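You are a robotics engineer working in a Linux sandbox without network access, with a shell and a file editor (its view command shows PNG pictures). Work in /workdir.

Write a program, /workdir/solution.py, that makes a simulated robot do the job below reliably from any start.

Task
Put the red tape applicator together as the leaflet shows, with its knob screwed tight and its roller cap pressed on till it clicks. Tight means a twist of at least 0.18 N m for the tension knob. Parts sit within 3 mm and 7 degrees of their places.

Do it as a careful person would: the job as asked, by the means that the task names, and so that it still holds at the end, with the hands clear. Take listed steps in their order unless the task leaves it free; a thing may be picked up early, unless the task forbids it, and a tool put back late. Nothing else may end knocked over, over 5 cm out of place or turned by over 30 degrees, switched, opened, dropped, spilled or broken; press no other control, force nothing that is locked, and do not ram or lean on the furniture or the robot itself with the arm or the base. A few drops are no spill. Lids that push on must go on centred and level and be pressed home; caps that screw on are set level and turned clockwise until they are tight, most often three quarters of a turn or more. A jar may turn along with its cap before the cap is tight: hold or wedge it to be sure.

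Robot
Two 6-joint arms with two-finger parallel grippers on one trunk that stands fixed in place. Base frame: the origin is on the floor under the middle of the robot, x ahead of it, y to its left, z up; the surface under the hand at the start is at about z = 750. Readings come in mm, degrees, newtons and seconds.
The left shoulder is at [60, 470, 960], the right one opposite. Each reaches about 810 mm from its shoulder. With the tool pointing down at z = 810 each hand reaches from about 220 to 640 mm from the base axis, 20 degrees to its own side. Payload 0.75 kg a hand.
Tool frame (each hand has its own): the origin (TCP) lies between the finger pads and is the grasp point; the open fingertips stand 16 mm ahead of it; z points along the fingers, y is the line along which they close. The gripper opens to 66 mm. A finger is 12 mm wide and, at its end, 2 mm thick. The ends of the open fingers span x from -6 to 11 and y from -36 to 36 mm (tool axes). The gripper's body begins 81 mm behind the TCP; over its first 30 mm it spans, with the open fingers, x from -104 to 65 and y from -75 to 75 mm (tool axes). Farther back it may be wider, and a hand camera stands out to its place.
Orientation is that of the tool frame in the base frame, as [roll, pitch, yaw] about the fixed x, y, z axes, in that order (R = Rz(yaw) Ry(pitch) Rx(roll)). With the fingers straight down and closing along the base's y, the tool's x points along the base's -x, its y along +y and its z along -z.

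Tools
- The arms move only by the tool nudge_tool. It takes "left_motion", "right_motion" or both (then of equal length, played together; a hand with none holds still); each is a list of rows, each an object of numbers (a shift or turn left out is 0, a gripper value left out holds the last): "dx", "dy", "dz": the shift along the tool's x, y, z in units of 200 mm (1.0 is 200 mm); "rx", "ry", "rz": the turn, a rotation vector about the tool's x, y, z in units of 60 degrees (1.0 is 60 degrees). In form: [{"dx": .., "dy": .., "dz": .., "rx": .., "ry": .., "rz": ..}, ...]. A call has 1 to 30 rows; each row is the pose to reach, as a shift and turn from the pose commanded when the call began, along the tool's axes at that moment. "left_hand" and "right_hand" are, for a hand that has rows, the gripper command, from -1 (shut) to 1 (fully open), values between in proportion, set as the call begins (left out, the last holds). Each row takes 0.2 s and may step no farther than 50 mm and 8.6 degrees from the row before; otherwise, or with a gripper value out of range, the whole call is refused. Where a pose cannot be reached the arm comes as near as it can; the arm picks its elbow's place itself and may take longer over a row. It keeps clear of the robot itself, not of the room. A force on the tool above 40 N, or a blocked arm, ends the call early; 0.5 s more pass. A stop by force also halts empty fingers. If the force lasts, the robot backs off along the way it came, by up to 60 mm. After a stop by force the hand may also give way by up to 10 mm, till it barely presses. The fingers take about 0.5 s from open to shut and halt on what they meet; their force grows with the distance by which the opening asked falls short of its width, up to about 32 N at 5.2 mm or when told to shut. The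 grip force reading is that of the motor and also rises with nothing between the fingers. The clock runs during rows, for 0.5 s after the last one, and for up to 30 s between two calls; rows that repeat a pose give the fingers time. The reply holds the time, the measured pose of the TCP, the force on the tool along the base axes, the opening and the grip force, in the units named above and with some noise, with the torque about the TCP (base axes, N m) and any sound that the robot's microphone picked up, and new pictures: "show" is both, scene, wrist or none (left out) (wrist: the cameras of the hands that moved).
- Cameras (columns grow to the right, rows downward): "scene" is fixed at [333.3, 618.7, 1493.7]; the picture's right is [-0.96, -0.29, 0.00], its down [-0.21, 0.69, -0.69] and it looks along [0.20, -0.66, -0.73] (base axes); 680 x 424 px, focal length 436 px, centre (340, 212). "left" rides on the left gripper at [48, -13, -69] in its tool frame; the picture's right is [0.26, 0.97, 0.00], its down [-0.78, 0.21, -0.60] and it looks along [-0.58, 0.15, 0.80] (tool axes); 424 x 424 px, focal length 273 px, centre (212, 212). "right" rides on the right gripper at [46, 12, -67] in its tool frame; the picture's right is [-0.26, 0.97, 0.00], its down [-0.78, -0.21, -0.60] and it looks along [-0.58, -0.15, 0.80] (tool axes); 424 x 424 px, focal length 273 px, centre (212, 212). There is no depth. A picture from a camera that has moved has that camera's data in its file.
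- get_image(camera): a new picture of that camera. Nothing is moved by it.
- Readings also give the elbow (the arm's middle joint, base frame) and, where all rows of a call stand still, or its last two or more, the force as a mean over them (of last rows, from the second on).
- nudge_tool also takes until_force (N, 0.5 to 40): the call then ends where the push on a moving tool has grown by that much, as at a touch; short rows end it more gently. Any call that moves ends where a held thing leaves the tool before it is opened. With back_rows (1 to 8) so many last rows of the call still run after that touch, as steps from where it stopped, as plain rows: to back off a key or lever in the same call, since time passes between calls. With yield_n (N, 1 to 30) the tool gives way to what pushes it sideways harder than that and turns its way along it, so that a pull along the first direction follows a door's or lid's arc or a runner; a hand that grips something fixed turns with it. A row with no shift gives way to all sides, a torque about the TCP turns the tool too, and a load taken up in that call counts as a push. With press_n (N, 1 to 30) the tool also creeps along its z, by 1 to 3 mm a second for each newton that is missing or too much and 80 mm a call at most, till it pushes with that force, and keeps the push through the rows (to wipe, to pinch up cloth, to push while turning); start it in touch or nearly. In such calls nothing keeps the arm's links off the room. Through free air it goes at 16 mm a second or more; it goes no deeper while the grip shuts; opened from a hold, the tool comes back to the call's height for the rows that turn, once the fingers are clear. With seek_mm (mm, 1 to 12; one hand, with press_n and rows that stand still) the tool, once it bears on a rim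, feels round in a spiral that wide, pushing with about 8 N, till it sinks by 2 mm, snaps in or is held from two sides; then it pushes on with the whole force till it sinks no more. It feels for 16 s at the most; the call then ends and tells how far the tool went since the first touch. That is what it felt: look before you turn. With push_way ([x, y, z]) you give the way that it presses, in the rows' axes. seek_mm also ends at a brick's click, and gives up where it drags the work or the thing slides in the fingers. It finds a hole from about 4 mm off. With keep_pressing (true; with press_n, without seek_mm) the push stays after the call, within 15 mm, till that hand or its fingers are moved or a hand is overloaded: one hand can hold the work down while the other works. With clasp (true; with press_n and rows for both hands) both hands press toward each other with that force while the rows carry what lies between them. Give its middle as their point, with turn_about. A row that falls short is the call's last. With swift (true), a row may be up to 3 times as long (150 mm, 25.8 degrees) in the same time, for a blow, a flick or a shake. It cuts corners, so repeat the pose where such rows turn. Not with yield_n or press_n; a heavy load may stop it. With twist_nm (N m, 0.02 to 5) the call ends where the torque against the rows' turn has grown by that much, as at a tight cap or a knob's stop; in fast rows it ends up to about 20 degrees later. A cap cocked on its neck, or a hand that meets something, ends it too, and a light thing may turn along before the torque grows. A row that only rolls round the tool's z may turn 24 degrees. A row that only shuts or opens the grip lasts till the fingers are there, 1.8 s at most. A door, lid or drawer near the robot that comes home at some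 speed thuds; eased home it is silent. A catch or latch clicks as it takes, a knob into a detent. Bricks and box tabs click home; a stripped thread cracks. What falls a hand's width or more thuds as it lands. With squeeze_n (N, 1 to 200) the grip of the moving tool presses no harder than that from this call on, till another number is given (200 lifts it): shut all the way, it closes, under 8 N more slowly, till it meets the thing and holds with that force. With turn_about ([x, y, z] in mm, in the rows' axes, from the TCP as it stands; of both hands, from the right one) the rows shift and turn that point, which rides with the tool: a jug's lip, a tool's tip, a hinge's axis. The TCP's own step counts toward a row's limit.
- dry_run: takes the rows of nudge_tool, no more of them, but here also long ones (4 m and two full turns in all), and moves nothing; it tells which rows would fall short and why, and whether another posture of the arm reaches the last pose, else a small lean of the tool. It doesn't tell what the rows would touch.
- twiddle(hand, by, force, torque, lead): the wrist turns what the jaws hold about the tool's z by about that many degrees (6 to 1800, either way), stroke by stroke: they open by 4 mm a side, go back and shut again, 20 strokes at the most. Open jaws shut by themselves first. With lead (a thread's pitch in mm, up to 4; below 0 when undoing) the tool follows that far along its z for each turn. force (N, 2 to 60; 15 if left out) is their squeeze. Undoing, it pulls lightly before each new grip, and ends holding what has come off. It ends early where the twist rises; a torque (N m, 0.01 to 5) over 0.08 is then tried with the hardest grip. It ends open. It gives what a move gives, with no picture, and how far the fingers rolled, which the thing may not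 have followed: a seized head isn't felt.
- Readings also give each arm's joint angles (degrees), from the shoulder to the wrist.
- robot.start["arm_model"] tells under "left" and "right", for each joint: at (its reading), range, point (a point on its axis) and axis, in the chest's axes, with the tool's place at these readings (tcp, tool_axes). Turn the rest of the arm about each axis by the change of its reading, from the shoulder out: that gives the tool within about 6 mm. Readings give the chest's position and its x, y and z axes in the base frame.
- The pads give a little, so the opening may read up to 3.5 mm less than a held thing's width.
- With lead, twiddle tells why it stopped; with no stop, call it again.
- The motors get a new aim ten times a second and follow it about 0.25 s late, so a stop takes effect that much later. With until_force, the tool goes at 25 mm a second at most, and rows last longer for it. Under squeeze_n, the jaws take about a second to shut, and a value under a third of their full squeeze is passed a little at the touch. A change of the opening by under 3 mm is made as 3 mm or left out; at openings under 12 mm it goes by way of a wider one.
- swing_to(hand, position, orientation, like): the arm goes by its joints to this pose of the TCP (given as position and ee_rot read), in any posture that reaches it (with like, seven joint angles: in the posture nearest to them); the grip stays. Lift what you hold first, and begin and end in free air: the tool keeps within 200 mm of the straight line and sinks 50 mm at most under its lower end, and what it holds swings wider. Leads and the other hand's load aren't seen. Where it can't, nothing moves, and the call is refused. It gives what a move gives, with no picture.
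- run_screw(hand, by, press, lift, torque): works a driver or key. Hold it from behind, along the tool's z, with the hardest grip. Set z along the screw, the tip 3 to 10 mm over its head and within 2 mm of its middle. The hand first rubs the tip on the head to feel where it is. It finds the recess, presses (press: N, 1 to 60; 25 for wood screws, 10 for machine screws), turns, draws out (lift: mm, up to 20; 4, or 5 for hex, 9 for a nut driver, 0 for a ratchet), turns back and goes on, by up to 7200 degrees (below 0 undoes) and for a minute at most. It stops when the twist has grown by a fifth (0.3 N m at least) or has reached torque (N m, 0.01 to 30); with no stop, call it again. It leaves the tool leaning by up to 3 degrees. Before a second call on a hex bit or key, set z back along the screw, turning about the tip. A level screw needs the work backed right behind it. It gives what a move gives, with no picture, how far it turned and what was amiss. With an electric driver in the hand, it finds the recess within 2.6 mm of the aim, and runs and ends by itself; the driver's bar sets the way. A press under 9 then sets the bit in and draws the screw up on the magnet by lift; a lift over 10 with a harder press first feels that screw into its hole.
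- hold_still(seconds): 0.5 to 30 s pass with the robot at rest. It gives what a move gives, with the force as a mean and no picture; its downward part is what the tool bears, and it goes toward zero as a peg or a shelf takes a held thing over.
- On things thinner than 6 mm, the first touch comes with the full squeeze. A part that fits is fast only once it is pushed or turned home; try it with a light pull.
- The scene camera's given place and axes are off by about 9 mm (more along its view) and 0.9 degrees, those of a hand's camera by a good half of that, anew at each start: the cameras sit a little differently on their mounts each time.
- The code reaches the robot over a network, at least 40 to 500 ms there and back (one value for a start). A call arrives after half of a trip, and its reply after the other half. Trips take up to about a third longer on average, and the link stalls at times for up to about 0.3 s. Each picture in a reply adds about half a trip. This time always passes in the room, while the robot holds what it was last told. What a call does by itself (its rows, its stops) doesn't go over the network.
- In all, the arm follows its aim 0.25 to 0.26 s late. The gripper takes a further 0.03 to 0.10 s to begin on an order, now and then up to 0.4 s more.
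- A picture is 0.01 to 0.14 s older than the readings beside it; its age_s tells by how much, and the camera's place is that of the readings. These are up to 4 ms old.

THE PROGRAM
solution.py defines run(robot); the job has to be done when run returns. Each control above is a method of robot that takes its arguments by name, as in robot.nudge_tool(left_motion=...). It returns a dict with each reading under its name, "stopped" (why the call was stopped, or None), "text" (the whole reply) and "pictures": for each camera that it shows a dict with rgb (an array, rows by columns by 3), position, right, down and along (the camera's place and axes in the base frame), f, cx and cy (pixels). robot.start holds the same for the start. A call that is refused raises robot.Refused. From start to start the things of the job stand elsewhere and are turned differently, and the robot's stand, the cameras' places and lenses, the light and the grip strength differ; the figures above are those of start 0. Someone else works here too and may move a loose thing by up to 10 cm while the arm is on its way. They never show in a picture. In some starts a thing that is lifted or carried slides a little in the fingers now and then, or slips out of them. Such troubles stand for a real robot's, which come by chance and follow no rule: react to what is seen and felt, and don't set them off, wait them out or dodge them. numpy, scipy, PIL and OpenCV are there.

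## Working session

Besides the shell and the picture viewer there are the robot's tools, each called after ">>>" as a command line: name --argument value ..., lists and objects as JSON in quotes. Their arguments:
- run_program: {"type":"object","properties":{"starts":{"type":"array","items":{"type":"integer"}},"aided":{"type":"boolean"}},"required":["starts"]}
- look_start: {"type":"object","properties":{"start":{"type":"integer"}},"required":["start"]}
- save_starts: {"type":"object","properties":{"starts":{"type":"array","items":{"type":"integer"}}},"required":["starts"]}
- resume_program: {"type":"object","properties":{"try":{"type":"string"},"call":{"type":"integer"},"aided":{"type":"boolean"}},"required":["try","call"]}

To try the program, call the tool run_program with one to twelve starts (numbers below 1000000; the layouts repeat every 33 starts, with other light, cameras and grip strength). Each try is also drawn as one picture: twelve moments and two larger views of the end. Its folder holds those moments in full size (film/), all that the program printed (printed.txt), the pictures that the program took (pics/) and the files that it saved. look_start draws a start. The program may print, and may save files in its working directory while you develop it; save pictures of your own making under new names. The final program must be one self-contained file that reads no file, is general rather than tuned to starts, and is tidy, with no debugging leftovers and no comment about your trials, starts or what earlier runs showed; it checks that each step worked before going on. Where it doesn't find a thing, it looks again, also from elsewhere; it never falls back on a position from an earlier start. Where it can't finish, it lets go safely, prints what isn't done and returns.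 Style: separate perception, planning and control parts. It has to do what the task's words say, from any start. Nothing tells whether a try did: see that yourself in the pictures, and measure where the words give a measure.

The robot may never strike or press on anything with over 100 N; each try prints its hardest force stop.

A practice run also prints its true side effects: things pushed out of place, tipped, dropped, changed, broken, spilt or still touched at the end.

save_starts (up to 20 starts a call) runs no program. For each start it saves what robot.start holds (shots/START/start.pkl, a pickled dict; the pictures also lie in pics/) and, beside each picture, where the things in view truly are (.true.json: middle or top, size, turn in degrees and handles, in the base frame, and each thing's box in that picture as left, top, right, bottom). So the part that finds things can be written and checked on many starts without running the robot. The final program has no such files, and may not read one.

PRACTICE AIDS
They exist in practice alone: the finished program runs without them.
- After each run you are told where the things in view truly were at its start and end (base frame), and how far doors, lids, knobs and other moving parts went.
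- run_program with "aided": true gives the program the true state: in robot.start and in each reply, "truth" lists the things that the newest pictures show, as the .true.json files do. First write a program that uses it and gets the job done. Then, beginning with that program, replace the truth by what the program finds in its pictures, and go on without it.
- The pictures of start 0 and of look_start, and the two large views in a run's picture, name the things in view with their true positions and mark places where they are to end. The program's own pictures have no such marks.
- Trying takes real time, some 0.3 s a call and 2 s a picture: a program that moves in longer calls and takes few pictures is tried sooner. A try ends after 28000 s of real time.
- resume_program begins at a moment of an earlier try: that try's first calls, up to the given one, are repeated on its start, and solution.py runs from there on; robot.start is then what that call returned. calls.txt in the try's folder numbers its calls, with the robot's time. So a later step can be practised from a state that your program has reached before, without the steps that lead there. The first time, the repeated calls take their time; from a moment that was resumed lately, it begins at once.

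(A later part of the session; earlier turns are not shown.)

```bash
cd /workdir && cat src/e_planning.py
```

```text
# ---------------------------------------------------------------- planning

REACH = 598.0


def azimuth(arm, point):
    x, y = np.asarray(point)[:2] - arm.shoulder[:2]
    return np.arctan2(y, x)


def view_poses(arm, point, distance, lowest, rolls=(0,)):
    """Tool poses from which the point shows above the fingers, those that look most steeply first."""
    ray = arm.mount[:3, :3] @ (0, -0.41, 0.912)
    found = []
    for turn, tilt, roll in product(range(-90, 91, 15), range(-15, 41, 5), rolls):
        place = pointing((0, 0, 0), azimuth(arm, point) + turn * DEG, tilt * DEG, roll * DEG)
        place[:3, 3] = point - place[:3, :3] @ (arm.mount[:3, 3] + distance * ray)
        x, y, z = place[:3, 3]
        if 240 < arm.stretch(place) < REACH - 8 and z > lowest and x > 190 and y * SIDES[arm.side] > -120:
            found.append((np.arccos(-place[2, :3] @ ray) + 0.1 * abs(turn * DEG), place))
    return [place for _, place in sorted(found, key=lambda entry: entry[0])]


def view_pose(arm, point, distance, lowest=BOARD_Z + 110):
    for farther in range(0, 400, 30):
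        for place in view_poses(arm, point, distance + farther, lowest):
            if arm.solve(place) is not None:
                return place
    raise Trouble('no view of a place can be reached')


def telling_views(calibration, arm, point, count):
    """Views of the frame that together tell most about this arm's errors."""
    options = []
    for distance in range(230, 560, 40):
        if len(options) < 60:
            for place in view_poses(arm, point, distance, BOARD_Z + 130, (-15, 0, 15))[::4]:
                joints = arm.solve(place)
                if joints is not None and place[0, 3] < 480:
                    twists = np.c_[-arm.error_twists(joints), adjoint(calibration.stands[-1])[:, (0, 1, 5)]]
                    blur = spread(0.4, 0.15) * distance / 230
                    options.append((place, joints, adjoint(pose(-point)) @ twists / blur[:, None]))
    first = 18 * calibration.arms.index(arm)
    index = np.r_[first:first + 18, -3:0]
    known, chosen = np.linalg.inv(calibration.covariance[np.ix_(index, index)]), []
    for _ in range(min(count, len(options))):
        chosen.append(options.pop(np.argmax([np.linalg.slogdet(known + rate.T @ rate)[1] for _, _, rate in options])))
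        known = known + chosen[-1][2].T @ chosen[-1][2]
    return [place for place, _, _ in sorted(chosen, key=lambda option: option[1][5])]


def views_near(arm, tool, point):
    """Poses headed like this one from which the point shows, and a price for how far off each is."""
    views, prices = [], []
    for lean, distance, (right, down) in product((0, 15, 30, 45), (135, 175, 225),
                                                 ((0, -0.45), (-0.4, -0.3), (0.4, -0.3), (0, -0.1))):
        view = tool @ pose(turn=(0, lean * DEG, 0))
        ray = np.array([right, down, 1]) / norm((right, down, 1))
        view[:3, 3] = point - view[:3, :3] @ apply(arm.mount, distance * ray)
        in_range = view[2, 0] < 0.3 and 230 < arm.stretch(view) < REACH
        views.append(view)
        prices.append(norm(view[:3, 3] - tool[:3, 3]) / 600 + lean / 250 if in_range else np.inf)
    return np.array(views), np.array(prices)


def clearest_views(picture, scene, tool, marks):
    """Tool poses near this one, the best first for placing these marks: pairs of a name and a point on that thing."""
    arm, places, options = picture.arm, scene.places(), []
    point = apply(places[marks[0][0]], marks[0][1])
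    lowest = max(places[name][2, 3] + SHAPES[name].height for name, _ in marks) + 12
    views, prices = views_near(arm, tool, point)
    points = hand_points(picture.opening, picture.held)
    clear = Relief(scene).gaps(views, points, 20) > 12
    for view, price in zip(views[clear], prices[clear]):
        joints = arm.solve(view) if price < np.inf and apply(view, points)[:, 2].min() > lowest else None
        if joints is not None:
            sights = [Sight(picture.foreseen(joints=joints), scene, name, places[name]) for name, _ in marks]
            options.append((price + sum(sight.doubt(mark[1]) for sight, mark in zip(sights, marks)), view))
    return [view for _, view in sorted(options, key=lambda option: option[0])] or [view_pose(arm, point, 230, lowest + 70)]


class Relief:
    """Heights of all that stands about, on a grid of 1 mm. Beyond the board the room is given a wide berth."""
    CORNER, CELLS = np.array([0, -800]), np.array([900, 1600])

    def __init__(self, scene, *without):
        x, y = np.ogrid[:self.CELLS[0], :self.CELLS[1]]
        x, y = x + self.CORNER[0] - scene.board[0, 3], y + self.CORNER[1] - scene.board[1, 3]
        (a, b), (c, d) = scene.board[:2, :2]
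        beyond = np.maximum(a * x + c * y - BOARD_SIZE[0] / 2, 0.5 * (np.abs(b * x + d * y) - BOARD_SIZE[1] / 2))
        heights = np.clip((beyond - 30) / 0.6, 0, 255).astype(np.uint8)
        heights[:STAND_FRONT] = np.maximum(heights[:STAND_FRONT], int(STAND_TOP - BOARD_Z))
        solids = [apply(place, solid.corners) for name, place in scene.others(*without) for solid in SHAPES[name].bodies]
        for corners in sorted(solids, key=lambda corners: corners[:, 2].max()):
            hull = cv2.convexHull(((corners[:, :2] - self.CORNER)[:, ::-1] * 8).astype(np.int32))
            cv2.fillConvexPoly(heights, hull, int(corners[:, 2].max() - BOARD_Z), shift=3)
        if scene.brace is not None:
            x, y, z = (apply(scene.brace, HAND_OUTLINE) - (*self.CORNER, BOARD_Z)).astype(int).T
            np.maximum.at(heights, (x, y), z.clip(0, 255).astype(np.uint8))
        self.widened, self.mishaps = {}, scene.mishaps
        for reach in range(1, 21):
            heights = cv2.dilate(heights, cv2.getStructuringElement(reach % 2, (3, 3)))
            if reach in (1, 3, 6, 10, 20):
                self.widened[reach] = heights

    def gaps(self, places, points, reach):
        """For each pose, the least height of its points over what lies within this reach of them."""
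        world = points @ places[:, :3, :3].transpose(0, 2, 1) + places[:, None, :3, 3]
        x, y = np.moveaxis((world[..., :2] - self.CORNER).round().clip(0, self.CELLS - 1).astype(int), -1, 0)
        return (world[..., 2] - BOARD_Z - self.widened[reach][x, y]).min(1)

    def crowding(self, places, opening):
        """A price for how near the hand comes to things, or to where it met with a mishap, at each pose."""
        fingers, price = finger_points(opening), 0
        for mishap in self.mishaps:
            turn = np.arccos(((places[:, :3, :3] * mishap[:3, :3]).sum((1, 2)) / 2 - 0.5).clip(-1, 1))
            price = price + 3 * (norm(places[:, :3, 3] - mishap[:3, 3]) < 70) * (1 - turn / (30 * DEG)).clip(0)
        for points, reach, least, fine in ((fingers, 1, -1, np.inf), (fingers, 3, -1, 3), (fingers, 6, -1, 1),
                                           (HAND_OUTLINE, 10, 4, np.inf), (HAND_OUTLINE, 20, 10, 2),
                                           (BODY_POINTS, 10, 4, 1)):
            price = price + np.where(self.gaps(places, points, reach) < least, fine, 0)
        return price


UPRIGHT_TILTS = (0, 7, 14, 21, 28, 33, 37, 41, 45, 49, -14, -28)


class Pinch:
    """A way to hold a thing: at this spot of its top, this deep, across this width, maybe by a part on it."""

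    def __init__(self, top, depth, width, spot=(0, 0), heading=0, by=None, price=0, tilts=UPRIGHT_TILTS):
        self.top, self.depth, self.width, self.spot, self.heading = top, depth, width, spot, heading * DEG
        self.by, self.price, self.tilts = by, price, tilts
        self.pad = np.array([TIP[0] - 0.04 * depth, 0, TIP[2] - depth / 2])

    def hold(self, tilt):
        """The tool's pose in the thing's axes."""
        corner = max((x - self.pad[0]) * np.sin(tilt) for x in (-0.9, 8.9))
        z = self.top - self.depth + self.depth / 2 * np.cos(tilt) + corner
        return pointing((*self.spot, z), self.heading, tilt) @ pose(-self.pad)


def raising_pinches(name, point, width):
    """Ways to hold a fallen thing at this point of the part, with the hand leaning over the end to be raised."""
    x, y, z = apply(FALLEN[name].rest, point)
    return [Pinch(max(z + 3, 11), 10, width, (x, y), heading, tilts=tilts)
            for heading, tilts in ((180, (28, 35, 41, 45, 49)), (0, (-28, -35, -40)))]


PINCHES = {
    'frame': [pinch for heading in range(0, 360, 20) for pinch in (
        Pinch(SPINDLE_TOP, 18, 8, SPINDLE, heading),
        Pinch(SPINDLE_TOP, 9, 8, SPINDLE, heading, by='hub', price=4),
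        Pinch(PLATE_TOP + 85, 11, 30, SPINDLE, heading, by='knob'))],
    'ring': [Pinch(8, 7.2, 32)],
    'hub': [Pinch(53, 14, 22, heading=45)],
    'tape': [Pinch(48, 22, 12.7, (0, y)) for y in (-44.2, 44.2)],
    'collar': [Pinch(8, 7.2, 26)],
    'knob': [Pinch(16, 11, 30, heading=15)],
    'roller': [Pinch(54, 24, 22)],
    'cap': [Pinch(14, 11.5, 15)],
    'bar': [Pinch(60, 18, 3, heading=heading) for heading in (0, 180)],
    'grip': [Pinch(41.4, 10, 12.4)],
    'holder': [Pinch(20, 14, 49.8)],
    **{name: raising_pinches(name, point, width) for name, point, width in (
        ('ring on its side', (0, 0, 4), 32),
        ('hub on its side', (0, 0, 48), 22),
        ('tape on its side', (0, 44.2, 38), 12.7),
        ('collar on its side', (0, 0, 4), 26),
        ('knob on its side', (0, 0, 11), 30),
        ('knob on its head', (0, 0, 8), 30),
        ('roller on its side', (0, 0, 42), 22),
        ('cap on its side', (0, 0, 8), 15),
        ('cap on its rim', (0, 0, 6), 15),
        ('cap on its head', (0, 0, 6), 15),
        ('grip on its side', (18, 0, 20.7), 41.4),
        ('grip on its end', (0, 0, 32), 12.4))},
}
RELEASE_PLAY = 10.0
GRIP_DROP = 10.5
BRACE_SPOT = (70, 23)
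# Heights over the spindle's top, and how far the hand that turns the knob reaches out at each.
KNOB_HAND_SWEEP = (-10, 55, 70, 80), (38, 72, 75, 110)


def alike(name, place):
    """The poses in which the thing fills the same space."""
    return np.array([place @ flat(0, 0, yaw, 0) for yaw in np.arange(0, 359 * DEG, SHAPES[name].period or 10 * DEG)])


def effort(arm, relief, places, opening):
    """A price for working at each pose: the arm's stretch, the wrist's turn and the nearness of things."""
    stretch = np.maximum(arm.stretch(places), arm.stretch(up(40) @ places))
    x, y = (places[:, :2, 3] - arm.shoulder[:2]).T
    turn = np.abs(wrap(np.arctan2(-places[:, 1, 0], -places[:, 0, 0]) - np.arctan2(y, x))) / DEG
    price = (turn / 80) ** 2 + np.maximum(stretch - 560, 0) / 20
    price[(stretch > REACH) | (arm.stretch(places) < 215) | (turn > 150)] = np.inf
    able = np.isfinite(price)
    price[able] += relief.crowding(places[able], opening)
    return price


def easiest(arm, relief, places, hold, opening, prices=0):
    """The lowest price of working with this hold on a thing at one of these poses, and that pose."""
    prices = prices + effort(arm, relief, places @ hold, opening)
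    for index in np.argsort(prices)[:4]:
        if np.isfinite(prices[index]) and arm.solve(places[index] @ hold) is not None:
            return prices[index], places[index]
    return np.inf, None


Move = namedtuple('Move', 'price arm name pinch hold opening start goal')


def plan_move(scene, arms, name, goals, prices=0, steepest=90):
    """The easiest way to take a thing to one of these poses, with the hand tilted by no more than so much, or None."""
    there, best = Relief(scene, name, *scene.riders(name)), None
    here, starts = there if name in FALLEN else Relief(scene), alike(name, scene.loose[name])
    ways = [(max(tilt / 7, -tilt / 4) + 1.5 * (play < 18) + pinch.price, pinch, tilt, play)
            for pinch in PINCHES[name] if pinch.by in (None, *scene.mounted)
            for tilt in pinch.tilts if abs(tilt) <= steepest for play in (18, 11)]
    for (price, pinch, tilt, play), arm in product(sorted(ways, key=lambda way: way[0]), arms):
        if best and best.price <= price:
            break
        hold, opening = pinch.hold(tilt * DEG), min(pinch.width + play, FULL_OPENING)
        taking, start = easiest(arm, here, starts, hold, opening)
        if start is not None:
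            putting, goal = easiest(arm, there, goals, hold, pinch.width + RELEASE_PLAY, prices)
            if price + taking + putting < (best.price if best else np.inf):
                best = Move(price + taking + putting, arm, name, pinch, hold, opening, start, goal)
    return best


def seats(scene, name):
    """The poses in which a part may be let go on the frame."""
    spot, z, _ = SEATS[name]
    seat = scene.loose['frame'] @ flat(*spot, 0, z + (GRIP_DROP if name == 'grip' else 0))
    return alike(name, seat)


def brace_pose(scene, arm):
    """A pose in which shut fingers bear on the frame's plate, clear of a hand that turns the knob, or None."""
    frame, relief, options = scene.loose['frame'], Relief(scene), []
    places = np.array([
        frame @ pointing((*BRACE_SPOT, PLATE_TOP + 3), heading * DEG, tilt * DEG) @ flat(0, 0, roll * DEG, 0) @ pose(-TIP)
        for heading, tilt, roll in product(range(150, 221, 10), range(15, 36, 5), range(90, 271, 15))])
    points = np.array([apply(inv(frame @ flat(*SPINDLE, 0, SPINDLE_TOP)) @ place, HAND_OUTLINE) for place in places])
    room = (norm(points[..., :2]) - np.interp(points[..., 2], *KNOB_HAND_SWEEP)).min(1)
    prices = np.maximum(40 - room, 0) / 3 + relief.crowding(places, 0)
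    for index in np.flatnonzero((room > 10) & np.isfinite(prices)):
        joints = arm.solve(places[index])
        if joints is not None and joints[4] > 20 * DEG:
            options.append((prices[index] + joints[3] ** 2 + (joints[5] / 2) ** 2, places[index]))
            log('   brace', options[-1][0], room[index], joints / DEG) if options[-1][0] <= min(o[0] for o in options) else 0  #D
    return min(options, key=lambda option: option[0], default=(0, None))[1]


def raised(arm, place, z):
    """The pose lifted to this height, and drawn in as far as the arm needs."""
    place = up(max(0, z - place[2, 3])) @ place
    inward = np.r_[arm.shoulder[:2] - place[:2, 3], 0]
    return pose(inward / norm(inward) * 1.2 * max(0, arm.stretch(place) - REACH)) @ place


def route(arm, relief, joints, goal, points):
    """The ends of the lowest swing that takes these points of the hand clear from above here to above the goal."""
    start = arm.place(joints)
    for z in np.arange(min(start[2, 3], goal[2, 3]), BOARD_Z + 330, 15):
        ends = raised(arm, start, z), raised(arm, goal, z)
        first, last = arm.solve(ends[0], joints, 0), arm.solve(ends[1], spare=1)
        if first is not None and last is not None:
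            shares = np.linspace(0, 1, int(np.abs(last - first).max() / (2.5 * DEG)) + 3)
            places = np.array([arm.place(first + (last - first) * share) for share in shares])
            if relief.gaps(places, points, 20).min() > 10:
                return ends
    raise Trouble('no free way for the hand')


def free_spots(scene, name, spots):
    """Those of these poses in which the thing stands on the board, well clear of all others."""
    shape, relief = SHAPES[name], Relief(scene, name, *scene.riders(name))
    inside = np.array([scene.within_board(apply(spot, shape.underside)).min() > 4 for spot in spots])
    return spots[inside & (relief.gaps(spots, shape.underside, 20) > -1)]


def strain_at_work(arms, frame):
    """By how much the arms are short of reaching all seats on the frame with the fingers straight down."""
    left, right = (arm.shoulder[:2] for arm in arms)
    spindle, pin, socket, notch = (apply(frame, (*spot, 0))[:2] for spot in (SPINDLE, PIN, SOCKET, NOTCH))
    return max(norm(spindle - left) - 560, norm(pin - right) - 565, norm(socket - right) - 570,
               norm(notch - right) - 645, abs(wrap(yaw_of(frame) + 90 * DEG)) / DEG - 40)


def in_the_way(scene, frame):
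    """The loose things that leave too little room for work on a frame at this pose."""
    room = Prism(rectangle(-100, 105, -78, 70), -10, 200)
    return [name for name, place in scene.loose.items() if name != 'frame'
            and room.distance(apply(inv(frame) @ place, SHAPES[name].underside)).min() < 0]


def work_place(scene, arms):
    """Where the frame is best worked on, and the things that have to make way for that."""
    options = []
    for x, y, yaw in product(range(320, 430, 10), range(-60, 70, 10), range(-120, -59, 15)):
        frame = flat(x, y, yaw * DEG)
        strain, inside = strain_at_work(arms, frame), scene.within_board(apply(frame, SHAPES['frame'].underside)).min()
        if strain < 15 and inside > -12:
            names = in_the_way(scene, frame)
            price = max(strain, -15) / 5 + 4 * max(strain, 0) + max(0, 5 - inside) / 2 + abs(yaw + 90) / 30
            price += 3 * len(names) + 100 * (scene_hits(scene, frame, 'holder'))
            options.append((price, frame, [name for name in names if name not in ('holder', 'bar')]))
    return min(options, key=lambda option: option[0])[1:]


def scene_hits(scene, frame, name):
    points = apply(inv(frame) @ scene.loose[name], SHAPES[name].underside)
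    return Prism(rectangle(-95, 95, -65, 61), -10, 200).distance(points).min() < 0


def frame_stops(scene, goal):
    """Free poses for the frame on its way to a goal, and a price for each."""
    spots = np.array([flat(x, y, yaw * DEG) for x in goal[0, 3] + np.arange(-60, 121, 20)
                      for y in goal[1, 3] + np.arange(-90, 91, 30) for yaw in range(0, 360, 30)])
    spots = free_spots(scene, 'frame', spots)
    prices = [norm(spot[:2, 3] - goal[:2, 3]) / 15 + abs(wrap(yaw_of(spot) - yaw_of(goal))) for spot in spots]
    best = np.argsort(prices)[:120]
    return spots[best], np.array(prices)[best]


def side_spots(scene, name, frame, near):
    """Free poses on the board, away from a frame at work, and a price for each."""
    spots = np.array([flat(x, y) for x in range(220, 520, 20) for y in range(-460, 461, 20)])
    away = Prism(rectangle(-105, 110, -85, 75), -10, 200).distance(apply(inv(frame), spots[:, :3, 3]))
    spots = free_spots(scene, name, spots[away > SHAPES[name].radius])
    side = 1 if SEATS[part_of(name)][0] is SPINDLE else -1
    prices = np.maximum(norm(spots[:, :2, 3] - (60, 470 * side)) - 480, 0) / 10
    prices += norm(spots[:, :2, 3] - near) / 150
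    best = np.argsort(prices)[:25]
    yaws = np.array([flat(0, 0, yaw * DEG, 0) for yaw in range(0, 360, 15)])
    return (spots[best, None] @ yaws).reshape(-1, 4, 4), np.repeat(prices[best], len(yaws))


def within_reach(scene, arms, name):
    """Whether a hand can take the thing at all."""
    return plan_move(scene, arms, name, alike(name, scene.loose[name])) is not None


def raised_on(name, spots, prices):
    """Poses on these spots in which a fallen thing may be let go to settle nearer to upright, and a price for each."""
    shape = FALLEN[name]
    turns = [pose(turn=(0, -rise * DEG, 0)) for rise in shape.rises]
    turns = [up(-apply(turn, shape.corners)[:, 2].min()) @ turn for turn in turns]
    return (spots[:, None] @ turns).reshape(-1, 4, 4), (prices[:, None] + 0.7 * np.arange(len(turns))).ravel()


def ease_of_raising(scene, arms, name, spots):
    """A price for taking hold of a fallen thing at each of these poses so as to raise it."""
    pinch, relief = PINCHES[name][0], Relief(scene, name)
    return np.min([effort(arm, relief, spots @ pinch.hold(47 * DEG), pinch.width + 18) for arm in arms], 0)


def making_way(scene, arms, name):
    """A neighbour that keeps the hands from this thing, and poses close by in which it does not."""
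    near = sorted(set(scene.loose) - {name, 'frame', 'bar'}, key=lambda other: norm((scene.loose[other] - scene.loose[name])[:2, 3]))
    for other in near[:3]:
        shifts = polygon(38, 12) if other == 'holder' else np.r_[polygon(70, 8), polygon(130, 8)]
        spots = free_spots(scene, other, np.array([pose((*shift, 0)) @ scene.loose[other] for shift in shifts]))
        spots = [spot for spot in spots if within_reach(scene.supposing(other, spot), arms, name)]
        if spots and plan_move(scene, arms, other, np.array(spots)):
            return other, np.array(spots)
    raise Trouble(f'the {name} cannot be reached')
```

```bash
cd /workdir && cat src/f_control.py; sed -n 1,260p src/g_job.py
```

```text
# ---------------------------------------------------------------- control

class Hand:
    """Moves one hand to true poses, leading each soft joint by its sag and its friction.

    joints, place: where the hand is; target: the joints last wanted; aim: the joints last commanded;
    way: how each joint last moved, from -1 to 1; held: the name of what it holds and that thing's pose in the tool.
    """

    def __init__(self, robot, side):
        self.robot, self.side, self.arm = robot, side, Arm(robot.start, side)
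        self.way, self.held, self.pinch, self.hold, self.sounds = np.zeros(6), None, None, None, []
        self.note(robot.start)
        self.picture = Picture(self.arm, robot.start)
        self.target, self.aim = self.joints, self.joints + self.lead(self.joints, self.way)

    @property
    def place(self):
        return self.arm.place(self.joints)

    def load(self):
        """The pose of the held thing."""
        return self.place @ self.held[1]

    def note(self, reply):
        self.reply, self.joints, self.opening = reply, self.arm.read(reply), reply[self.side + '_gripper_width']
        self.torque = reply[self.side + '_torque'][2]
        if reply.get('heard'):
            log('   heard', reply['heard'])  #D
            self.sounds.append(str(reply['heard']))

    def holds(self):
        """Whether the fingers still stand as wide as what they took."""
        return self.held is not None and -4.5 < self.opening - self.pinch.width < 2.5 and self.opening > 0.6

    def heard(self, word):
        return any(word in sound for sound in self.sounds)

    def check_grip(self):
        if self.held and not self.holds():
            raise Trouble(f'the {self.held[0]} is not between the fingers')

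    def lead(self, joints, way):
        """By how much the command has to be ahead of joints that move this way."""
        load = np.clip(np.sin(joints[1]), -0.3, 0.8)
        sag = np.array([0, -0.72 - 0.9 * load, -0.52, 0, 0, 0])
        return (sag + way * np.array([0.24, 0.48 + 0.45 * load, 0.38, 0.15, 0.08, 0.18])) * DEG

    def send(self, aims, **options):
        back = inv(self.arm.chain(self.aim)[0])
        rows = [untwist(back @ self.arm.chain(aim)[0]) / spread(200, 60) for aim in aims]
        motion = [dict(zip(('dx', 'dy', 'dz', 'rx', 'ry', 'rz'), map(float, row))) for row in rows]
        self.note(self.robot.nudge_tool(**{self.side + '_motion': motion}, **options))
        self.aim = aims[-1]
        if self.reply['stopped']:
            log('   stopped:', self.reply['stopped'])  #D
            self.way = np.zeros(6)
            self.target, self.aim = self.joints, self.joints + self.lead(self.joints, self.way)
        self.check_grip()

    def follow(self, path, **options):
        """Runs along a path of joints; tells whether it got to the end."""
        offset, aims = self.aim - self.target - self.lead(self.target, self.way), []
        for joints in path:
            self.way, self.target = np.clip(self.way + (joints - self.target) / (0.06 * DEG), -1, 1), joints
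            aims.append(joints + self.lead(joints, self.way) + offset)
        for first in range(0, len(aims), 30):
            self.send(aims[first:first + 30], **options)
            if self.reply['stopped']:
                return False
        return True

    def reach(self, goal, near=None):
        joints = self.arm.solve(goal, near, spare=1)
        if joints is None:
            raise Trouble('a pose is out of reach')
        return joints

    def swing(self, goal, speed=30):
        """Goes by the joints to a pose, through free air."""
        end, start = self.reach(goal), self.joints
        places = [self.arm.place(start + (end - start) * share) for share in np.linspace(0, 1, 9)]
        steps = np.array([untwist(inv(a) @ b) for a, b in zip(places, places[1:])])
        rows = int(8 * 1.57 * max(norm(steps[:, :3]).max() / speed, norm(steps[:, 3:]).max() / (7 * DEG))) + 2
        self.target = self.aim - self.lead(start, self.way)
        if not self.follow([start + (end - start) * share for share in eased(rows)] + [end]):
            raise Trouble('the arm was stopped on its way')
        self.aim = np.clip(self.aim, *(self.joints + self.lead(self.joints, way) for way in (-1.5, 1.5)))
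        self.target = self.joints

    def slide(self, goal, speed=12, **options):
        """Goes straight to a pose; tells whether it got to the end."""
        start, path = self.arm.place(self.target), [self.target]
        step = untwist(inv(start) @ goal)
        for share in eased(int(1.57 * max(norm(step[:3]) / speed, norm(step[3:]) / (4 * DEG))) + 1):
            path.append(self.reach(between(start, goal, share), path[-1]))
        return self.follow(path[1:] + path[-1:], **options)

    def shift(self, step, speed=4, **options):
        return self.slide(pose(step) @ self.arm.place(self.target), speed, **options)

    def strain(self):
        """How far the hand is from where it is sent, which tells how hard it presses."""
        return self.place[:3, 3] - self.arm.place(self.target)[:3, 3]

    def approach(self, goal, swerve=0):
        """Comes down on a pose close by in an arc, as joints that stick land truly only at the end of a longer move."""
        path, side = [self.target], azimuth(self.arm, goal[:3, 3]) + np.pi / 2
        for share, height in ((0.3, 3), (0.8, 7), (1, 10), (0.7, 9), (0.35, 7), (0.1, 4.5), (0, 2), (0, 0.6), (0, 0), (0, 0)):
            offset = (swerve * share * np.cos(side), swerve * share * np.sin(side), height)
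            path.append(self.reach(pose(offset) @ goal, path[-1]))
        self.follow(path[1:])

    def settle(self, goal, point, tolerance, tries=5, swerve=0):
        """In free air, corrects until this point of the tool is where the goal has it."""
        for attempt in range(tries):
            miss = apply(goal, point) - apply(self.place, point)
            log('   settle', miss)  #D
            if max(norm(miss[:2]), -miss[2]) > (7.5 if attempt else 15):
                raise Trouble('something holds the hand up')
            if norm(miss[:2]) < tolerance * (1 + attempt / 6) and abs(miss[2]) < 1.2 + tolerance:
                break
            self.approach(pose(0.75 * miss) @ self.arm.place(self.target), swerve)
        joints = self.arm.solve(goal, self.joints, spare=1)
        self.target = self.joints if joints is None else joints

    def roll(self, angle):
        """Turns the last joint alone, counter-clockwise from above."""
        shares = np.linspace(0, 1, int(abs(angle) / (20 * DEG)) + 2)[1:]
        self.follow([self.target + np.r_[np.zeros(5), angle * share] for share in shares])

    def turn(self, angle, lead=0, **options):
        """Turns the held thing clockwise about its upright, sinking by the lead for each turn; tells if it got there."""
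        start, path = self.arm.place(self.target), [self.target]
        centre = apply(start, self.held[1][:3, 3])
        for turned in np.linspace(0, angle, int(angle / (8.01 * DEG)) + 2)[1:]:
            goal = pose(centre - (0, 0, lead * turned / (2 * np.pi)), (0, 0, -turned)) @ pose(-centre) @ start
            path.append(self.reach(goal, path[-1]))
        return self.follow(path[1:], **options)

    def travel(self, goal, relief):
        """Goes up, across and down to a pose, clear of all things."""
        first, last = route(self.arm, relief, self.joints, goal, hand_points(self.opening, self.held))
        if norm(first[:3, 3] - self.place[:3, 3]) > 1:
            self.slide(first, 20)
        self.swing(last, 22 if self.held else 35)
        if norm(last[:3, 3] - goal[:3, 3]) > 1:
            self.slide(goal, 20)

    def fingers(self, opening):
        return {self.side + '_hand': float(np.clip(2 * opening / FULL_OPENING - 1, -1, 1))}

    def grip(self, opening, **options):
        self.send([self.aim] * 3, **self.fingers(opening), **options)

    def open(self):
        if self.opening < FULL_OPENING - 3:
            self.grip(FULL_OPENING)

    def look(self):
        self.send([self.aim], show='wrist')
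        self.picture = Picture(self.arm, self.reply, self.held)
        return self.picture


def eased(rows):
    return np.sin(np.linspace(0, np.pi / 2, rows + 1)[1:]) ** 2


# ---------------------------------------------------------------- the job

LOOSE_THINGS = ('ring', 'cap', 'grip', 'tape', 'hub', 'holder', 'roller', 'knob', 'collar')
# Where a part is tried on its guide, along and across the fingers' width.
HOPS = ((0, 0), (0, 0), (-1, 0), (0, 1.2), (0, -1.2), (1.2, 0), (-2.2, 0), (0, 2.2), (0, -2.2), (2.2, 0))
PITCH, STROKE = 1.25, 240 * DEG
# The twist that the knob needs, and the one that it is given if the fingers do not slip first (N m).
TWIST_NEEDED, TWIST_WANTED = 0.18, 0.38
ATTEMPTS = 7


def surely_tight(twists):
    """Whether these peaks of the twist pass the needed one by more than friction can feign; repeats need less margin."""
    return any(sum(twist > TWIST_NEEDED + margin for twist in twists) >= count
               for margin, count in ((0.13, 1), (0.06, 2), (0.02, 4)))


class Bench:
    """Both hands and what they know of the scene; keeps that knowledge true by looking."""

    def __init__(self, robot):
        self.hands = {side: Hand(robot, side) for side in SIDES}
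        self.arms = [hand.arm for hand in self.hands.values()]
        self.scene, self.calibration, self.missing, self.dropped = Scene(), Calibration(self.arms), {}, set()

    def go(self, hand, goal):
        if self.scene.board is None:
            hand.swing(goal)
        else:
            hand.travel(goal, Relief(self.scene))

    def park(self, hand):
        rest = pointing((290, 420 * SIDES[hand.side], 1010), 0)
        if norm(hand.place[:3, 3] - rest[:3, 3]) > 40:
            self.go(hand, rest)

    def use(self, arm):
        """The hand of this arm, with the other one out of its way or holding the frame."""
        left, right = self.hands.values()
        if arm is right.arm:
            self.park(left)
            self.scene.brace = None
        elif self.scene.brace is None:
            self.park(right)
        return self.hands[arm.side]

    def survey(self):
        pictures = []
        for arm in self.arms:
            hand = self.use(arm)
            own = [hand.picture]
            for x, y in ((260, 60), (520, 60), (540, 230), (500, 400), (250, 410), (250, 240)):
                self.go(hand, view_pose(arm, np.array([x, y * SIDES[arm.side], BOARD_Z]), 330, BOARD_Z + 170))
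                own.append(hand.look())
            arm.mount = max(map(fit_mount, own), key=lambda fit: fit[1])[0]
            pictures += own[1:]
        for fit in filter(None, (find_frame(picture, self.scene) for picture in pictures)):
            self.calibration.add(fit)
        self.calibrate(4)
        for arm in self.arms:
            arm.board_tone = board_tone([picture for picture in pictures if picture.arm is arm])
        self.scene.board = find_board(pictures)
        for name in LOOSE_THINGS:
            fit = find_thing(pictures, self.scene, name)
            if fit:
                self.record(name, fit.place)
        for name in LOOSE_THINGS:
            if name not in self.scene.loose:
                self.search(name)

    def calibrate(self, views):
        for arm in self.arms[::-1]:
            hand = self.use(arm)
            for place in telling_views(self.calibration, arm, self.calibration.stands[-1][:3, 3] + (0, 0, 20), views):
                self.go(hand, place)
                fit = find_frame(hand.look(), self.scene, self.calibration.stands[-1])
                log('  cal', arm.side, fit and (fit.count, fit.support, fit.agreement), len(self.calibration.stands))  #D
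                if fit:
                    self.calibration.add(fit)
        self.scene.loose['frame'] = self.calibration.stands[-1]

    def record(self, name, place):
        for rest in rests_of(name):
            self.scene.loose.pop(rest, None)
            self.missing.pop(rest, None)
        self.scene.loose[name] = level(place, BOARD_Z)
        if name == 'holder' and 'bar' not in self.scene.mounted:
            self.scene.loose['bar'] = flat(*place[:2, 3], wrap(yaw_of(place) + 90 * DEG, np.pi) - 90 * DEG, BOARD_Z + 3)

    def search(self, name):
        """Looks for a thing around where it was, then all over the board."""
        points = list(apply(self.scene.board, list(product((-80, 80), range(-320, 321, 160), [0]))))
        last = self.missing.get(name, self.scene.loose.get(name))
        if last is not None:
            points = sorted(points + [np.r_[last[:2, 3], BOARD_Z]], key=lambda point: norm(point - last[:3, 3]))
        for point in points:
            hand = self.use(self.arms[int(point[1] < 0)])
            self.go(hand, view_pose(hand.arm, point, 300, BOARD_Z + 150))
            if name == 'frame':
                fit = find_frame(hand.look(), self.scene, last)
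            else:
                fit = find_anyhow(hand.look(), self.scene, name)
            log('  search', name, point, fit and (fit.name, fit.place[:3, 3], yaw_of(fit.place) / DEG, keep(fit)), truth(name))  #D
            if fit:
                self.record(fit.name, fit.place)
                return fit
        raise Trouble(f'the {name} is not to be seen')

    def views(self, hand, tool, *marks):
        return clearest_views(hand.picture.foreseen(opening=hand.opening, held=hand.held), self.scene, tool, marks)

    def sight(self, picture, name, point):
        """A loose thing's pose, level and true to this picture at this point of it; None if it is far from where it was."""
        last = self.scene.loose[name]
        fit = best_fit(picture, self.scene, name, last, belief((3, 3, 1), (0.3, 0.3, 2 if name == 'frame' else 6)))
        if part_of(name) in self.dropped:
            fit = find_anyhow(picture, self.scene, name)
        elif not fit.holds(40, 0.7 if name == 'frame' else 0.85):
            fit = locate(picture, self.scene, name, last[:2, 3])
        log('  seen', name, fit and (fit.place[:3, 3], yaw_of(fit.place) / DEG, fit.count, fit.support, fit.agreement), truth(name))  #D
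        if fit is None:
            self.missing[name] = last
            return None
        keep(fit)  #D
        place = level_about(fit.place, point)
        self.record(fit.name, place)
        return place

    def see_frame(self, hand, tool, point):
        """The frame's pose as seen from near this tool pose, true at this point of it."""
        for view in self.views(hand, tool, ('frame', point))[:5:2]:
            self.go(hand, view)
            frame = self.sight(self.look(hand), 'frame', point)
            if frame is not None:
                return frame
        raise Trouble('the frame is not where it was')

    def glance(self, picture, name, place, prior):
        """The fit of a thing that the hand is close over, or None if too little of it shows."""
        fit = best_fit(picture, self.scene, name, place, prior)
        log('  glance', name, fit.place[:3, 3] - place[:3, 3], fit.count, fit.support, fit.agreement)  #D
        if fit.count > 30 and (fit.quality() < 0.9 or norm(fit.place[:3, 3] - place[:3, 3]) > 8):
            keep(fit)  #D
            self.missing[name] = place
            raise Trouble(f'the {name} has been moved')
        return fit if fit.holds(40, 0.7) else None

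    def look(self, hand, known=True):
        """A picture from this hand, which also tells how a held thing sits between the fingers."""
        picture = hand.look()
        if hand.held:
            fit = fit_held(picture, hand.pinch.pad, known)
            log('  in hand', untwist(inv(picture.tool()) @ fit.place @ inv(hand.held[1]))[3:] / DEG, (inv(picture.tool()) @ fit.place - hand.held[1])[:3, 3], fit.count, fit.support, fit.agreement, hand.opening)  #D
            keep(fit) if fit.quality() < 1.5 else 0  #D
            if fit.quality() > 1:
                hand.held = picture.held = (fit.name, inv(picture.tool()) @ fit.place)
        return picture


class Handling(Bench):
    """Takes things up, and stands them elsewhere."""

    def take(self, name, plan):
        """Looks at a thing from above until it is where the plan has it, then picks it up."""
        seen = 'holder' if name == 'bar' else name
        point = (*(SPINDLE if name == 'frame' else (0, 0)), SHAPES[seen].height)
        for _ in range(4):
            move = plan()
            if move is None:
                raise Trouble(f'the {name} cannot be reached')
            hand = self.use(move.arm)
            log(' take', name, move.arm.side, 'tilt', lean_of(move.hold) / DEG, 'price', move.price, move.start[:3, 3])  #D
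            hand.open()
            self.go(hand, self.views(hand, move.start @ move.hold, (seen, point))[0])
            found = self.sight(hand.look(), seen, point)
            if found is None:
                self.search(seen)
            if name not in self.scene.loose:
                raise Trouble(f'the {part_of(name)} rests otherwise than it seemed')
            if found is None:
                continue
            place, period = self.scene.loose[name], SHAPES[name].period
            turn = wrap(yaw_of(place) - yaw_of(move.start), period) if period else 0
            if norm(place[:2, 3] - move.start[:2, 3]) < 10 and abs(turn) < 16 * DEG:
                start = flat(*place[:2, 3], yaw_of(move.start) + turn, place[2, 3] + 0.7 * (found[2, 3] - BOARD_Z))
                self.pick_up(hand, move._replace(start=start), seen)
                return hand, move
        raise Trouble(f'the {name} is not where it was seen')

    def pick_up(self, hand, move, seen):
        name, grasp = move.name, move.start @ move.hold
        above = grasp @ up(-30) if name in FALLEN else up(move.pinch.depth + 8) @ grasp
        hand.grip(move.opening)
        self.go(hand, above)
        hand.settle(above, TIP, 1.0, swerve=6)
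        self.glance(hand.look(), seen, self.scene.loose[seen], belief((3, 3, 1.5), (0.4, 0.4, 3)))
        hand.slide(grasp, 8)
        hand.settle(grasp, TIP, 1.2, 2)
        hand.grip(0)
        log('  gripped', hand.place[:3, 3] - grasp[:3, 3], hand.opening)  #D
        held = inv(move.hold)
        held[:3, 3] += (inv(hand.place) @ move.start - held)[:3, 3] * (1, 0, 1)
        hand.held, hand.pinch, hand.hold = (name, held), move.pinch, move.hold
        del self.scene.loose[name]
        hand.check_grip()
        hand.slide(up(25) @ grasp, 8)
        self.look(hand, known=False)

    def set_down(self, hand, goal):
        self.go(hand, up(15) @ goal @ inv(hand.held[1]))
        self.look(hand)
        self.hover(hand, up(6) @ goal, 1.5)
        hand.slide(up(-2) @ goal @ inv(hand.held[1]), 4)
        log('  set down', (hand.load() - goal)[:3, 3])  #D
        if hand.held[0] in FALLEN:
            self.missing[hand.held[0]] = hand.load()
        else:
            self.record(hand.held[0], hand.load())
        self.let_go(hand)

    def hover(self, hand, place, tolerance):
        """Brings the held thing to rest in this pose."""
        held = hand.held[1]
        if norm(untwist(inv(hand.load()) @ place) / spread(12, 3)) > 1:
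            hand.slide(up(6) @ place @ inv(held), 6)
        hand.approach(place @ inv(held), 6)
        hand.settle(place @ inv(held), held[:3, 3], tolerance, swerve=6)

    def let_go(self, hand):
        hand.held = None
        hand.grip(max(hand.pinch.width + RELEASE_PLAY, 13))
        hand.slide(raised(hand.arm, hand.place, hand.place[2, 3] + hand.pinch.depth + 25), 12)
        hand.open()

    def carry(self, name, goals, prices=0):
        hand, move = self.take(name, lambda: plan_move(self.scene, self.arms, name, goals, prices))
        self.set_down(hand, move.goal)

    def set_aside(self, name, frame):
        self.carry(name, *side_spots(self.scene, name, frame, self.scene.loose[name][:2, 3]))

    def stand_up(self, name):
        """Raises a part that has fallen over, by quarter turns; it is first laid handier if need be."""
        for _ in range(6):
            for lost in list(self.missing):
                self.search(lost)
            rest = next(rest for rest in rests_of(name) if rest in self.scene.loose)
            if rest == name:
                return
            spots, prices = side_spots(self.scene, rest, self.scene.loose['frame'], self.scene.loose[rest][:2, 3])
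            goals = raised_on(rest, spots, prices)
            if plan_move(self.scene, self.arms, rest, *goals) is None:
                goals = spots, prices + ease_of_raising(self.scene, self.arms, rest, spots)
            if plan_move(self.scene, self.arms, rest, *goals) is None:
                self.carry(*making_way(self.scene, self.arms, rest))
            else:
                self.carry(rest, *goals)
        raise Trouble(f'the {name} does not stand up')
```

```bash
cd /workdir && sed -n 261,620p src/g_job.py
```

```text
    def easiest_for(self, hand, places, prices=0):
        """Of these poses for the thing that this hand took last, the one that it reaches best, or None."""
        hold = inv(hand.held[1]) if hand.held else hand.hold
        return easiest(hand.arm, Relief(self.scene), places, hold, hand.pinch.width + RELEASE_PLAY, prices)[1]

    def put_away(self, hand):
        """Stands the held thing on a free spot of the board."""
        name = hand.held[0]
        if name == 'frame':
            spot = self.easiest_for(hand, *frame_stops(self.scene, work_place(self.scene, self.arms)[0]))
        elif name == 'holder':
            spot = level(hand.load(), BOARD_Z)
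        else:
            spot = self.easiest_for(hand, *side_spots(self.scene, name, self.scene.loose['frame'], hand.place[:2, 3]))
        if spot is None:
            raise Trouble(f'there is no room for the {name}')
        self.set_down(self.use(hand.arm), spot)

    def bring_frame(self):
        """Stands the frame where both hands reach it well."""
        goal, names = work_place(self.scene, self.arms)
        log('frame to', goal[:2, 3], yaw_of(goal) / DEG, names)  #D
        for name in names:
            self.set_aside(name, goal)
        for _ in range(2):
            if plan_move(self.scene, self.arms, 'frame', goal[None]) is None:
                self.carry('frame', *frame_stops(self.scene, goal))
        self.carry('frame', goal[None])
        fit = self.search('frame')
        if not self.scene.mounted:
            self.calibration.add(fit, moved=True)
            self.calibrate(2)

    def withdraw(self, hand):
        """After a setback: notes what has left the fingers, and lifts the hand clear."""
        if hand.held and (not hand.holds() or hand.held[0] in self.scene.mounted):
            if hand.held[0] not in self.scene.mounted:
                self.missing[hand.held[0]] = hand.load()
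                self.dropped |= {part_of(hand.held[0])} & set(SEATS)
            hand.held = None
        if hand.held is None and hand.opening < FULL_OPENING - 3:
            hand.grip(hand.opening + RELEASE_PLAY)
        if hand.side == 'right' and self.scene.brace is not None:
            self.use(hand.arm)
        if hand.place[2, 3] < BOARD_Z + 150:
            hand.slide(raised(hand.arm, hand.place, BOARD_Z + 160), 10)


class Job(Handling):
    """Mounts the parts in the leaflet's order."""

    def __init__(self, robot):
        super().__init__(robot)
        self.done, self.unconfirmed = [], []
        self.worker, self.knob_turns, self.knob_drags, self.knob_twists = None, 0, [], []

    def fetch(self, name):
        def plan():
            arms, steepest = (self.arms[:1], 0) if name == 'knob' else (self.arms, 90)
            return plan_move(self.scene, arms, name, seats(self.scene, name), 0, steepest)
        self.stand_up(name)
        if strain_at_work(self.arms, self.scene.loose['frame']) > (20 if self.scene.mounted else 0):
            self.bring_frame()
        if plan() is None and not within_reach(self.scene, self.arms, name):
            self.carry(*making_way(self.scene, self.arms, name))
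        if plan() is None:
            self.set_aside(name, self.scene.loose['frame'])
        self.take(name, plan)

    def line_up(self, hand, guide):
        """Takes a fresh look at the held part and at the frame; gives the frame's pose and the part's seat on it."""
        name = hand.held[0]
        for _ in range(3):
            goal, last = self.easiest_for(hand, seats(self.scene, name)), self.scene.loose['frame']
            if goal is None:
                raise Trouble(f'the seat of the {name} cannot be reached')
            frame = self.see_frame(hand, goal @ inv(hand.held[1]), guide)
            if norm(apply(frame, guide) - apply(last, guide)) < 12:
                return frame, inv(last) @ goal
        raise Trouble('the frame does not stay in its place')

    def feel(self, hand, entry):
        """Presses the held part on its guide; tells whether it has gone in."""
        push, enough = (6, 2.2) if hand.held[0] in ('knob', 'cap') else (8, 4)
        hand.slide(up(-push) @ entry @ inv(hand.held[1]), 3)
        self.look(hand)
        log('   feel', 0, tuple((hand.load() - entry)[:3, 3] @ np.c_[np.cross(hand.place[:3, 1], (0, 0, 1)), hand.place[:3, 1], (0, 0, 1)]), hand.reply[hand.side + '_wrist_force'])  #D
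        return (hand.load() - entry)[2, 3] < -enough and lean_of(hand.load()) < 5 * DEG

    def insert(self, hand):
        """Brings the held part into its guide; gives the pose in which it is to be let go."""
        name = hand.held[0]
        spot, _, top = SEATS[name]
        guide = np.r_[spot, top]
        frame, seat = self.line_up(hand, guide)
        mouth = level(seat, top)
        self.go(hand, up(20) @ frame @ mouth @ inv(hand.held[1]))
        for number, (along, across) in enumerate(HOPS):
            hand.slide(up(9) @ frame @ mouth @ inv(hand.held[1]), 6)
            picture = self.look(hand)
            if name == 'knob' and number and tape_offset(picture, apply(frame, guide)[:2], 10)[2] > 5:
                hand.slide(up(-4) @ frame @ mouth @ inv(hand.held[1]), 3)
                return frame @ seat
            fit = self.glance(picture, 'frame', frame, belief((2.5, 2.5, 0.7) if number else 0.7, (0.2, 0.2, 0.5), pose(guide)))
            log('   guide', fit and apply(fit.place, guide) - apply(frame, guide))  #D
            frame = level_about(fit.place, guide) if fit else frame
            self.record('frame', frame)
            sideways = hand.place[:3, 1] * (1, 1, 0)
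            entry = pose(along * np.cross(sideways, (0, 0, 1)) + across * sideways) @ frame @ mouth
            self.hover(hand, up(3.5) @ entry, 0.6)
            if self.feel(hand, entry):
                hand.shift(hand.strain() * (1, 1, 0))
                felt = (hand.load() - frame @ mouth)[:3, 3] * (1, 1, 0) * (name != 'grip')
                return pose(felt) @ frame @ seat
            hand.shift((0, 0, 12))
        raise Trouble(f'the {name} does not go in')

    def lower(self, hand, goal):
        """Takes the held part down its guide, in stages so as not to force it."""
        name, held = hand.held
        rise = (hand.load() - goal)[2, 3]
        for height in [rise - 12] * int(rise > 20) + [-2]:
            hand.slide(up(height) @ goal @ inv(held), 8)
            log('  lower', height, (hand.load() - goal)[:3, 3] @ goal[:3, :3], hand.reply[hand.side + '_wrist_force'])  #D
            if (hand.load() - goal)[2, 3] > height + 7:
                raise Trouble(f'the {name} does not go down')
        if name == 'grip':
            hand.settle(goal @ inv(held), held[:3, 3], 1.0, 2)

    def put_on(self, hand):
        save(self, 'put_on', hand)  #D
        name, self.worker = hand.held[0], self.use(hand.arm)
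        hand.sounds.clear()
        goal = self.insert(hand)
        if name not in ('knob', 'cap'):
            self.lower(hand, goal)
        self.scene.mounted[name] = flat(*SEATS[name][0], yaw_of(inv(self.scene.loose['frame']) @ goal), SEATS[name][1])
        if name not in ('knob', 'cap'):
            self.let_go(hand)

    def press_cap(self, hand):
        """Pushes the cap down till it clicks, in the fingers or else under their tips."""
        seat = self.scene.places()['cap']
        if hand.held is None:
            hand.grip(0)
            self.go(hand, up(hand.pinch.depth + 8) @ seat @ hand.hold)
            hand.settle(up(hand.pinch.depth + 8) @ seat @ hand.hold, TIP, 0.7)
            hand.shift((0, 0, -8))
        spot = hand.place[:2, 3]
        for _ in range(9):
            if not hand.heard('snap'):
                hand.shift((*0.5 * (spot - hand.place[:2, 3]), -3))
                log('  press', hand.place[:3, 3], hand.reply[hand.side + '_wrist_force'])  #D
        if not hand.heard('snap'):
            raise Trouble('the cap does not click')
        self.let_go(hand)

    def steady(self):
        """Holds the frame down with the right hand's shut fingers, beside the socket, which would turn against them."""
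        hand, spot = self.use(self.arms[1]), np.r_[PIN, PIN_TOP]
        hand.open()
        point = apply(self.scene.loose['frame'], spot)
        self.see_frame(hand, pointing(point, azimuth(hand.arm, point)), spot)
        place = brace_pose(self.scene, hand.arm)
        if place is None:
            raise Trouble('there is no room to hold the frame')
        hand.grip(0)
        self.go(hand, up(25) @ place)
        hand.settle(up(25) @ place, TIP, 1.5)
        hand.slide(up(-2) @ place, 5)
        for _ in range(5):
            if hand.strain()[2] < 6:
                hand.shift((0, 0, -3))
        log('  braced', apply(inv(self.scene.loose['frame']) @ hand.place, TIP), hand.strain(), hand.reply[hand.side + '_wrist_force'])  #D
        self.scene.brace = hand.place

    def screw(self, hand):
        """Runs the knob down in long strokes till the twist rises; then tightens it."""
        if hand.held is None:
            hand.open()
            self.go(hand, up(8) @ self.easiest_for(hand, seats(self.scene, 'knob')) @ hand.hold)
        seated = bool(self.knob_twists)
        for _ in range(20):
            if hand.held is None:
                self.grip_knob(hand)
            if seated:
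                self.knob_twists.append(self.tighten(hand))
                seated = self.knob_twists[-1] > 0.1
            else:
                seated = not self.run_down(hand)
            self.release_knob(hand)
            if surely_tight(self.knob_twists):
                return self.let_go(hand)
        raise Trouble('the knob does not get tight')

    def run_down(self, hand):
        """Gives the knob one long stroke; tells whether it ran freely."""
        start = hand.joints[5]
        free = hand.turn(np.clip(start + 135 * DEG, 10 * DEG, STROKE), PITCH, twist_nm=0.12)
        log('   turn', self.knob_turns, hand.joints[5] / DEG, hand.torque, (hand.place @ hand.held[1])[:3, 3], hand.opening, hand.reply[hand.side + '_wrist_force'])  #D
        self.knob_turns += (start - hand.joints[5]) / (2 * np.pi)
        if free:
            self.knob_drags.append(hand.torque)
        return free

    def release_knob(self, hand):
        yaw = yaw_of(inv(self.scene.loose['frame']) @ hand.load())
        self.scene.mounted['knob'], hand.held = flat(*SPINDLE, yaw, SEATS['knob'][1]), None
        hand.open()

    def grip_knob(self, hand):
        """Turns the open hand back and takes the knob where it is seen."""
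        knob = up(max(0, 6 - self.knob_turns) * PITCH) @ self.scene.places()['knob']
        hand.roll(STROKE / 2 - hand.joints[5])
        knob = min(alike('knob', knob), key=lambda place: abs(wrap(yaw_of(place @ hand.hold) - yaw_of(hand.place))))
        hand.slide(knob @ hand.hold, 5)
        fit = fit_knob(hand.look(), knob)
        if fit is None:
            raise Trouble('the knob is not where it was')
        log('   knob', fit.place[:3, 3] - knob[:3, 3], wrap(yaw_of(fit.place) - yaw_of(knob)) / DEG, fit.support, fit.agreement, truth('knob'), truth('frame'))  #D
        self.scene.loose['frame'] = pose((*(fit.place - knob)[:2, 3], 0)) @ self.scene.loose['frame']
        grasp = level(fit.place) @ hand.hold
        hand.slide(grasp, 5, **hand.fingers(42))
        hand.settle(grasp, (0, 0, 10), 0.9, 3)
        hand.grip(0)
        hand.held = ('knob', inv(hand.hold))
        hand.shift((0, 0, -3))

    def tighten(self, hand):
        """Turns on in short steps till the twist is high enough or falls off; gives its peak, less the wrist's drag."""
        twists, peak = [0], 0
        for _ in range(25):
            hand.turn(3 * DEG)
            twists.append(hand.torque - np.median(self.knob_drags or [0.2]))
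            log('   tight', hand.joints[5] / DEG, twists[-1], (hand.place @ hand.held[1])[:3, 3], hand.opening, hand.reply[hand.side + '_wrist_force'])  #D
            peak = max(peak, np.mean(twists[-2:]))
            if peak > TWIST_WANTED or np.mean(twists[-2:]) < peak - 0.06:
                break
        return peak

    def brush_in(self, hand):
        """Brushes over the palm grip from both ends, which slides it off a shoulder of its notch."""
        hand.grip(0)
        for way in (1, -1):
            start, end = (self.scene.places()['grip'] @ pose((way * x, 0, hand.pinch.depth + 2)) @ hand.hold
                          for x in (50, 28))
            self.go(hand, start)
            hand.settle(start, TIP, 0.7)
            hand.slide(end, 3)
        self.let_go(hand)

    def sits(self, hand, name):
        """Whether a look shows a mounted part in its place."""
        guide, shape = np.r_[SEATS[name][0], SEATS[name][2]], SHAPES[name]
        marks = [('frame', guide), (name, (0.8 * shape.radius, 0, shape.height))]
        for turn in (0, 45, -45):
            self.go(hand, self.views(hand, self.scene.places()[name] @ flat(0, 0, turn * DEG, 0) @ hand.hold, *marks)[0])
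            frame = self.sight(hand.look(), 'frame', guide)
            if frame is None:
                self.search('frame')
                self.use(hand.arm)
                continue
            seat = frame @ self.scene.mounted[name]
            fit = fit_seated(hand.picture, self.scene, name, seat)
            middle = up(shape.height / 2)
            miss = untwist(inv(seat @ middle) @ fit.place @ middle)
            keep(fit)  #D
            log('  after', miss / spread(1, 1), fit.count, fit.support, fit.agreement, truth(name), truth('frame'))  #D
            if fit.holds(12, 0.6) and norm(miss[:2]) < 2.5 and abs(miss[2]) < 4 and norm(miss[3:5]) < 6 * DEG:
                return name != 'grip' or abs(miss[4]) < 2.5 * DEG
        return False

    def mount(self, name):
        """Mounts one part, from whatever state an earlier attempt has left."""
        log('MOUNT', name)  #D
        for lost in list(self.missing):
            self.search(lost)
        if name not in self.scene.mounted:
            for hand in self.hands.values():
                if hand.held and (hand.held[0] != name or self.easiest_for(hand, seats(self.scene, name)) is None):
                    self.put_away(hand)
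            if not any(hand.held for hand in self.hands.values()):
                self.fetch(name)
        if name == 'knob':
            self.steady()
        if name not in self.scene.mounted:
            self.put_on(next(hand for hand in self.hands.values() if hand.held))
        hand = self.use(self.worker.arm)
        if name == 'knob':
            self.screw(hand)
            self.park(self.use(self.arms[1]))
        elif name == 'cap':
            self.press_cap(hand)
        good = self.sits(hand, name)
        if name == 'grip' and not good:
            self.brush_in(hand)
            good = self.sits(hand, name)
        log('  sits', good)  #D
        if not good:
            self.unconfirmed.append(name)
        self.done.append(name)

    def persist(self, step, *arguments):
        for attempt in range(ATTEMPTS):
            try:
                if attempt:
                    for hand in self.hands.values():
                        self.withdraw(hand)
                return step(*arguments)
            except Exception as setback:
                print(f'Setback: {setback}.')
                isinstance(setback, Trouble) or log(__import__('traceback').format_exc()[-700:])  #D
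                self.scene.mishaps += [hand.place for hand in self.hands.values()]
                log('SETBACK', setback)  #D
                save(self, 'run')  #D
        for hand in self.hands.values():
            with suppress(Exception):
                self.withdraw(hand)
        raise Trouble('too many setbacks')

    def leave(self, hand):
        """Stands down what the hand still holds, and takes it clear."""
        if hand.held:
            self.put_away(hand)
        self.park(self.use(hand.arm))

    def run(self):
        try:
            self.persist(self.survey)
            for name in SEATS:
                if name in self.done: continue  #D
                save(self, 'run')  #D
                self.persist(self.mount, name)
        except Trouble as trouble:
            print(f'Giving up: {trouble}.')
        finally:
            for hand in self.hands.values():
                with suppress(Trouble):
                    self.persist(self.leave, hand)
        undone = [name for name in SEATS if name not in self.done]
        print(f'Not mounted: {", ".join(undone)}.' if undone else 'All parts are mounted.')
        if self.unconfirmed:
            print(f'Not seen to sit right: {", ".join(self.unconfirmed)}.')


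def run(robot):
    Job(robot).run()
```

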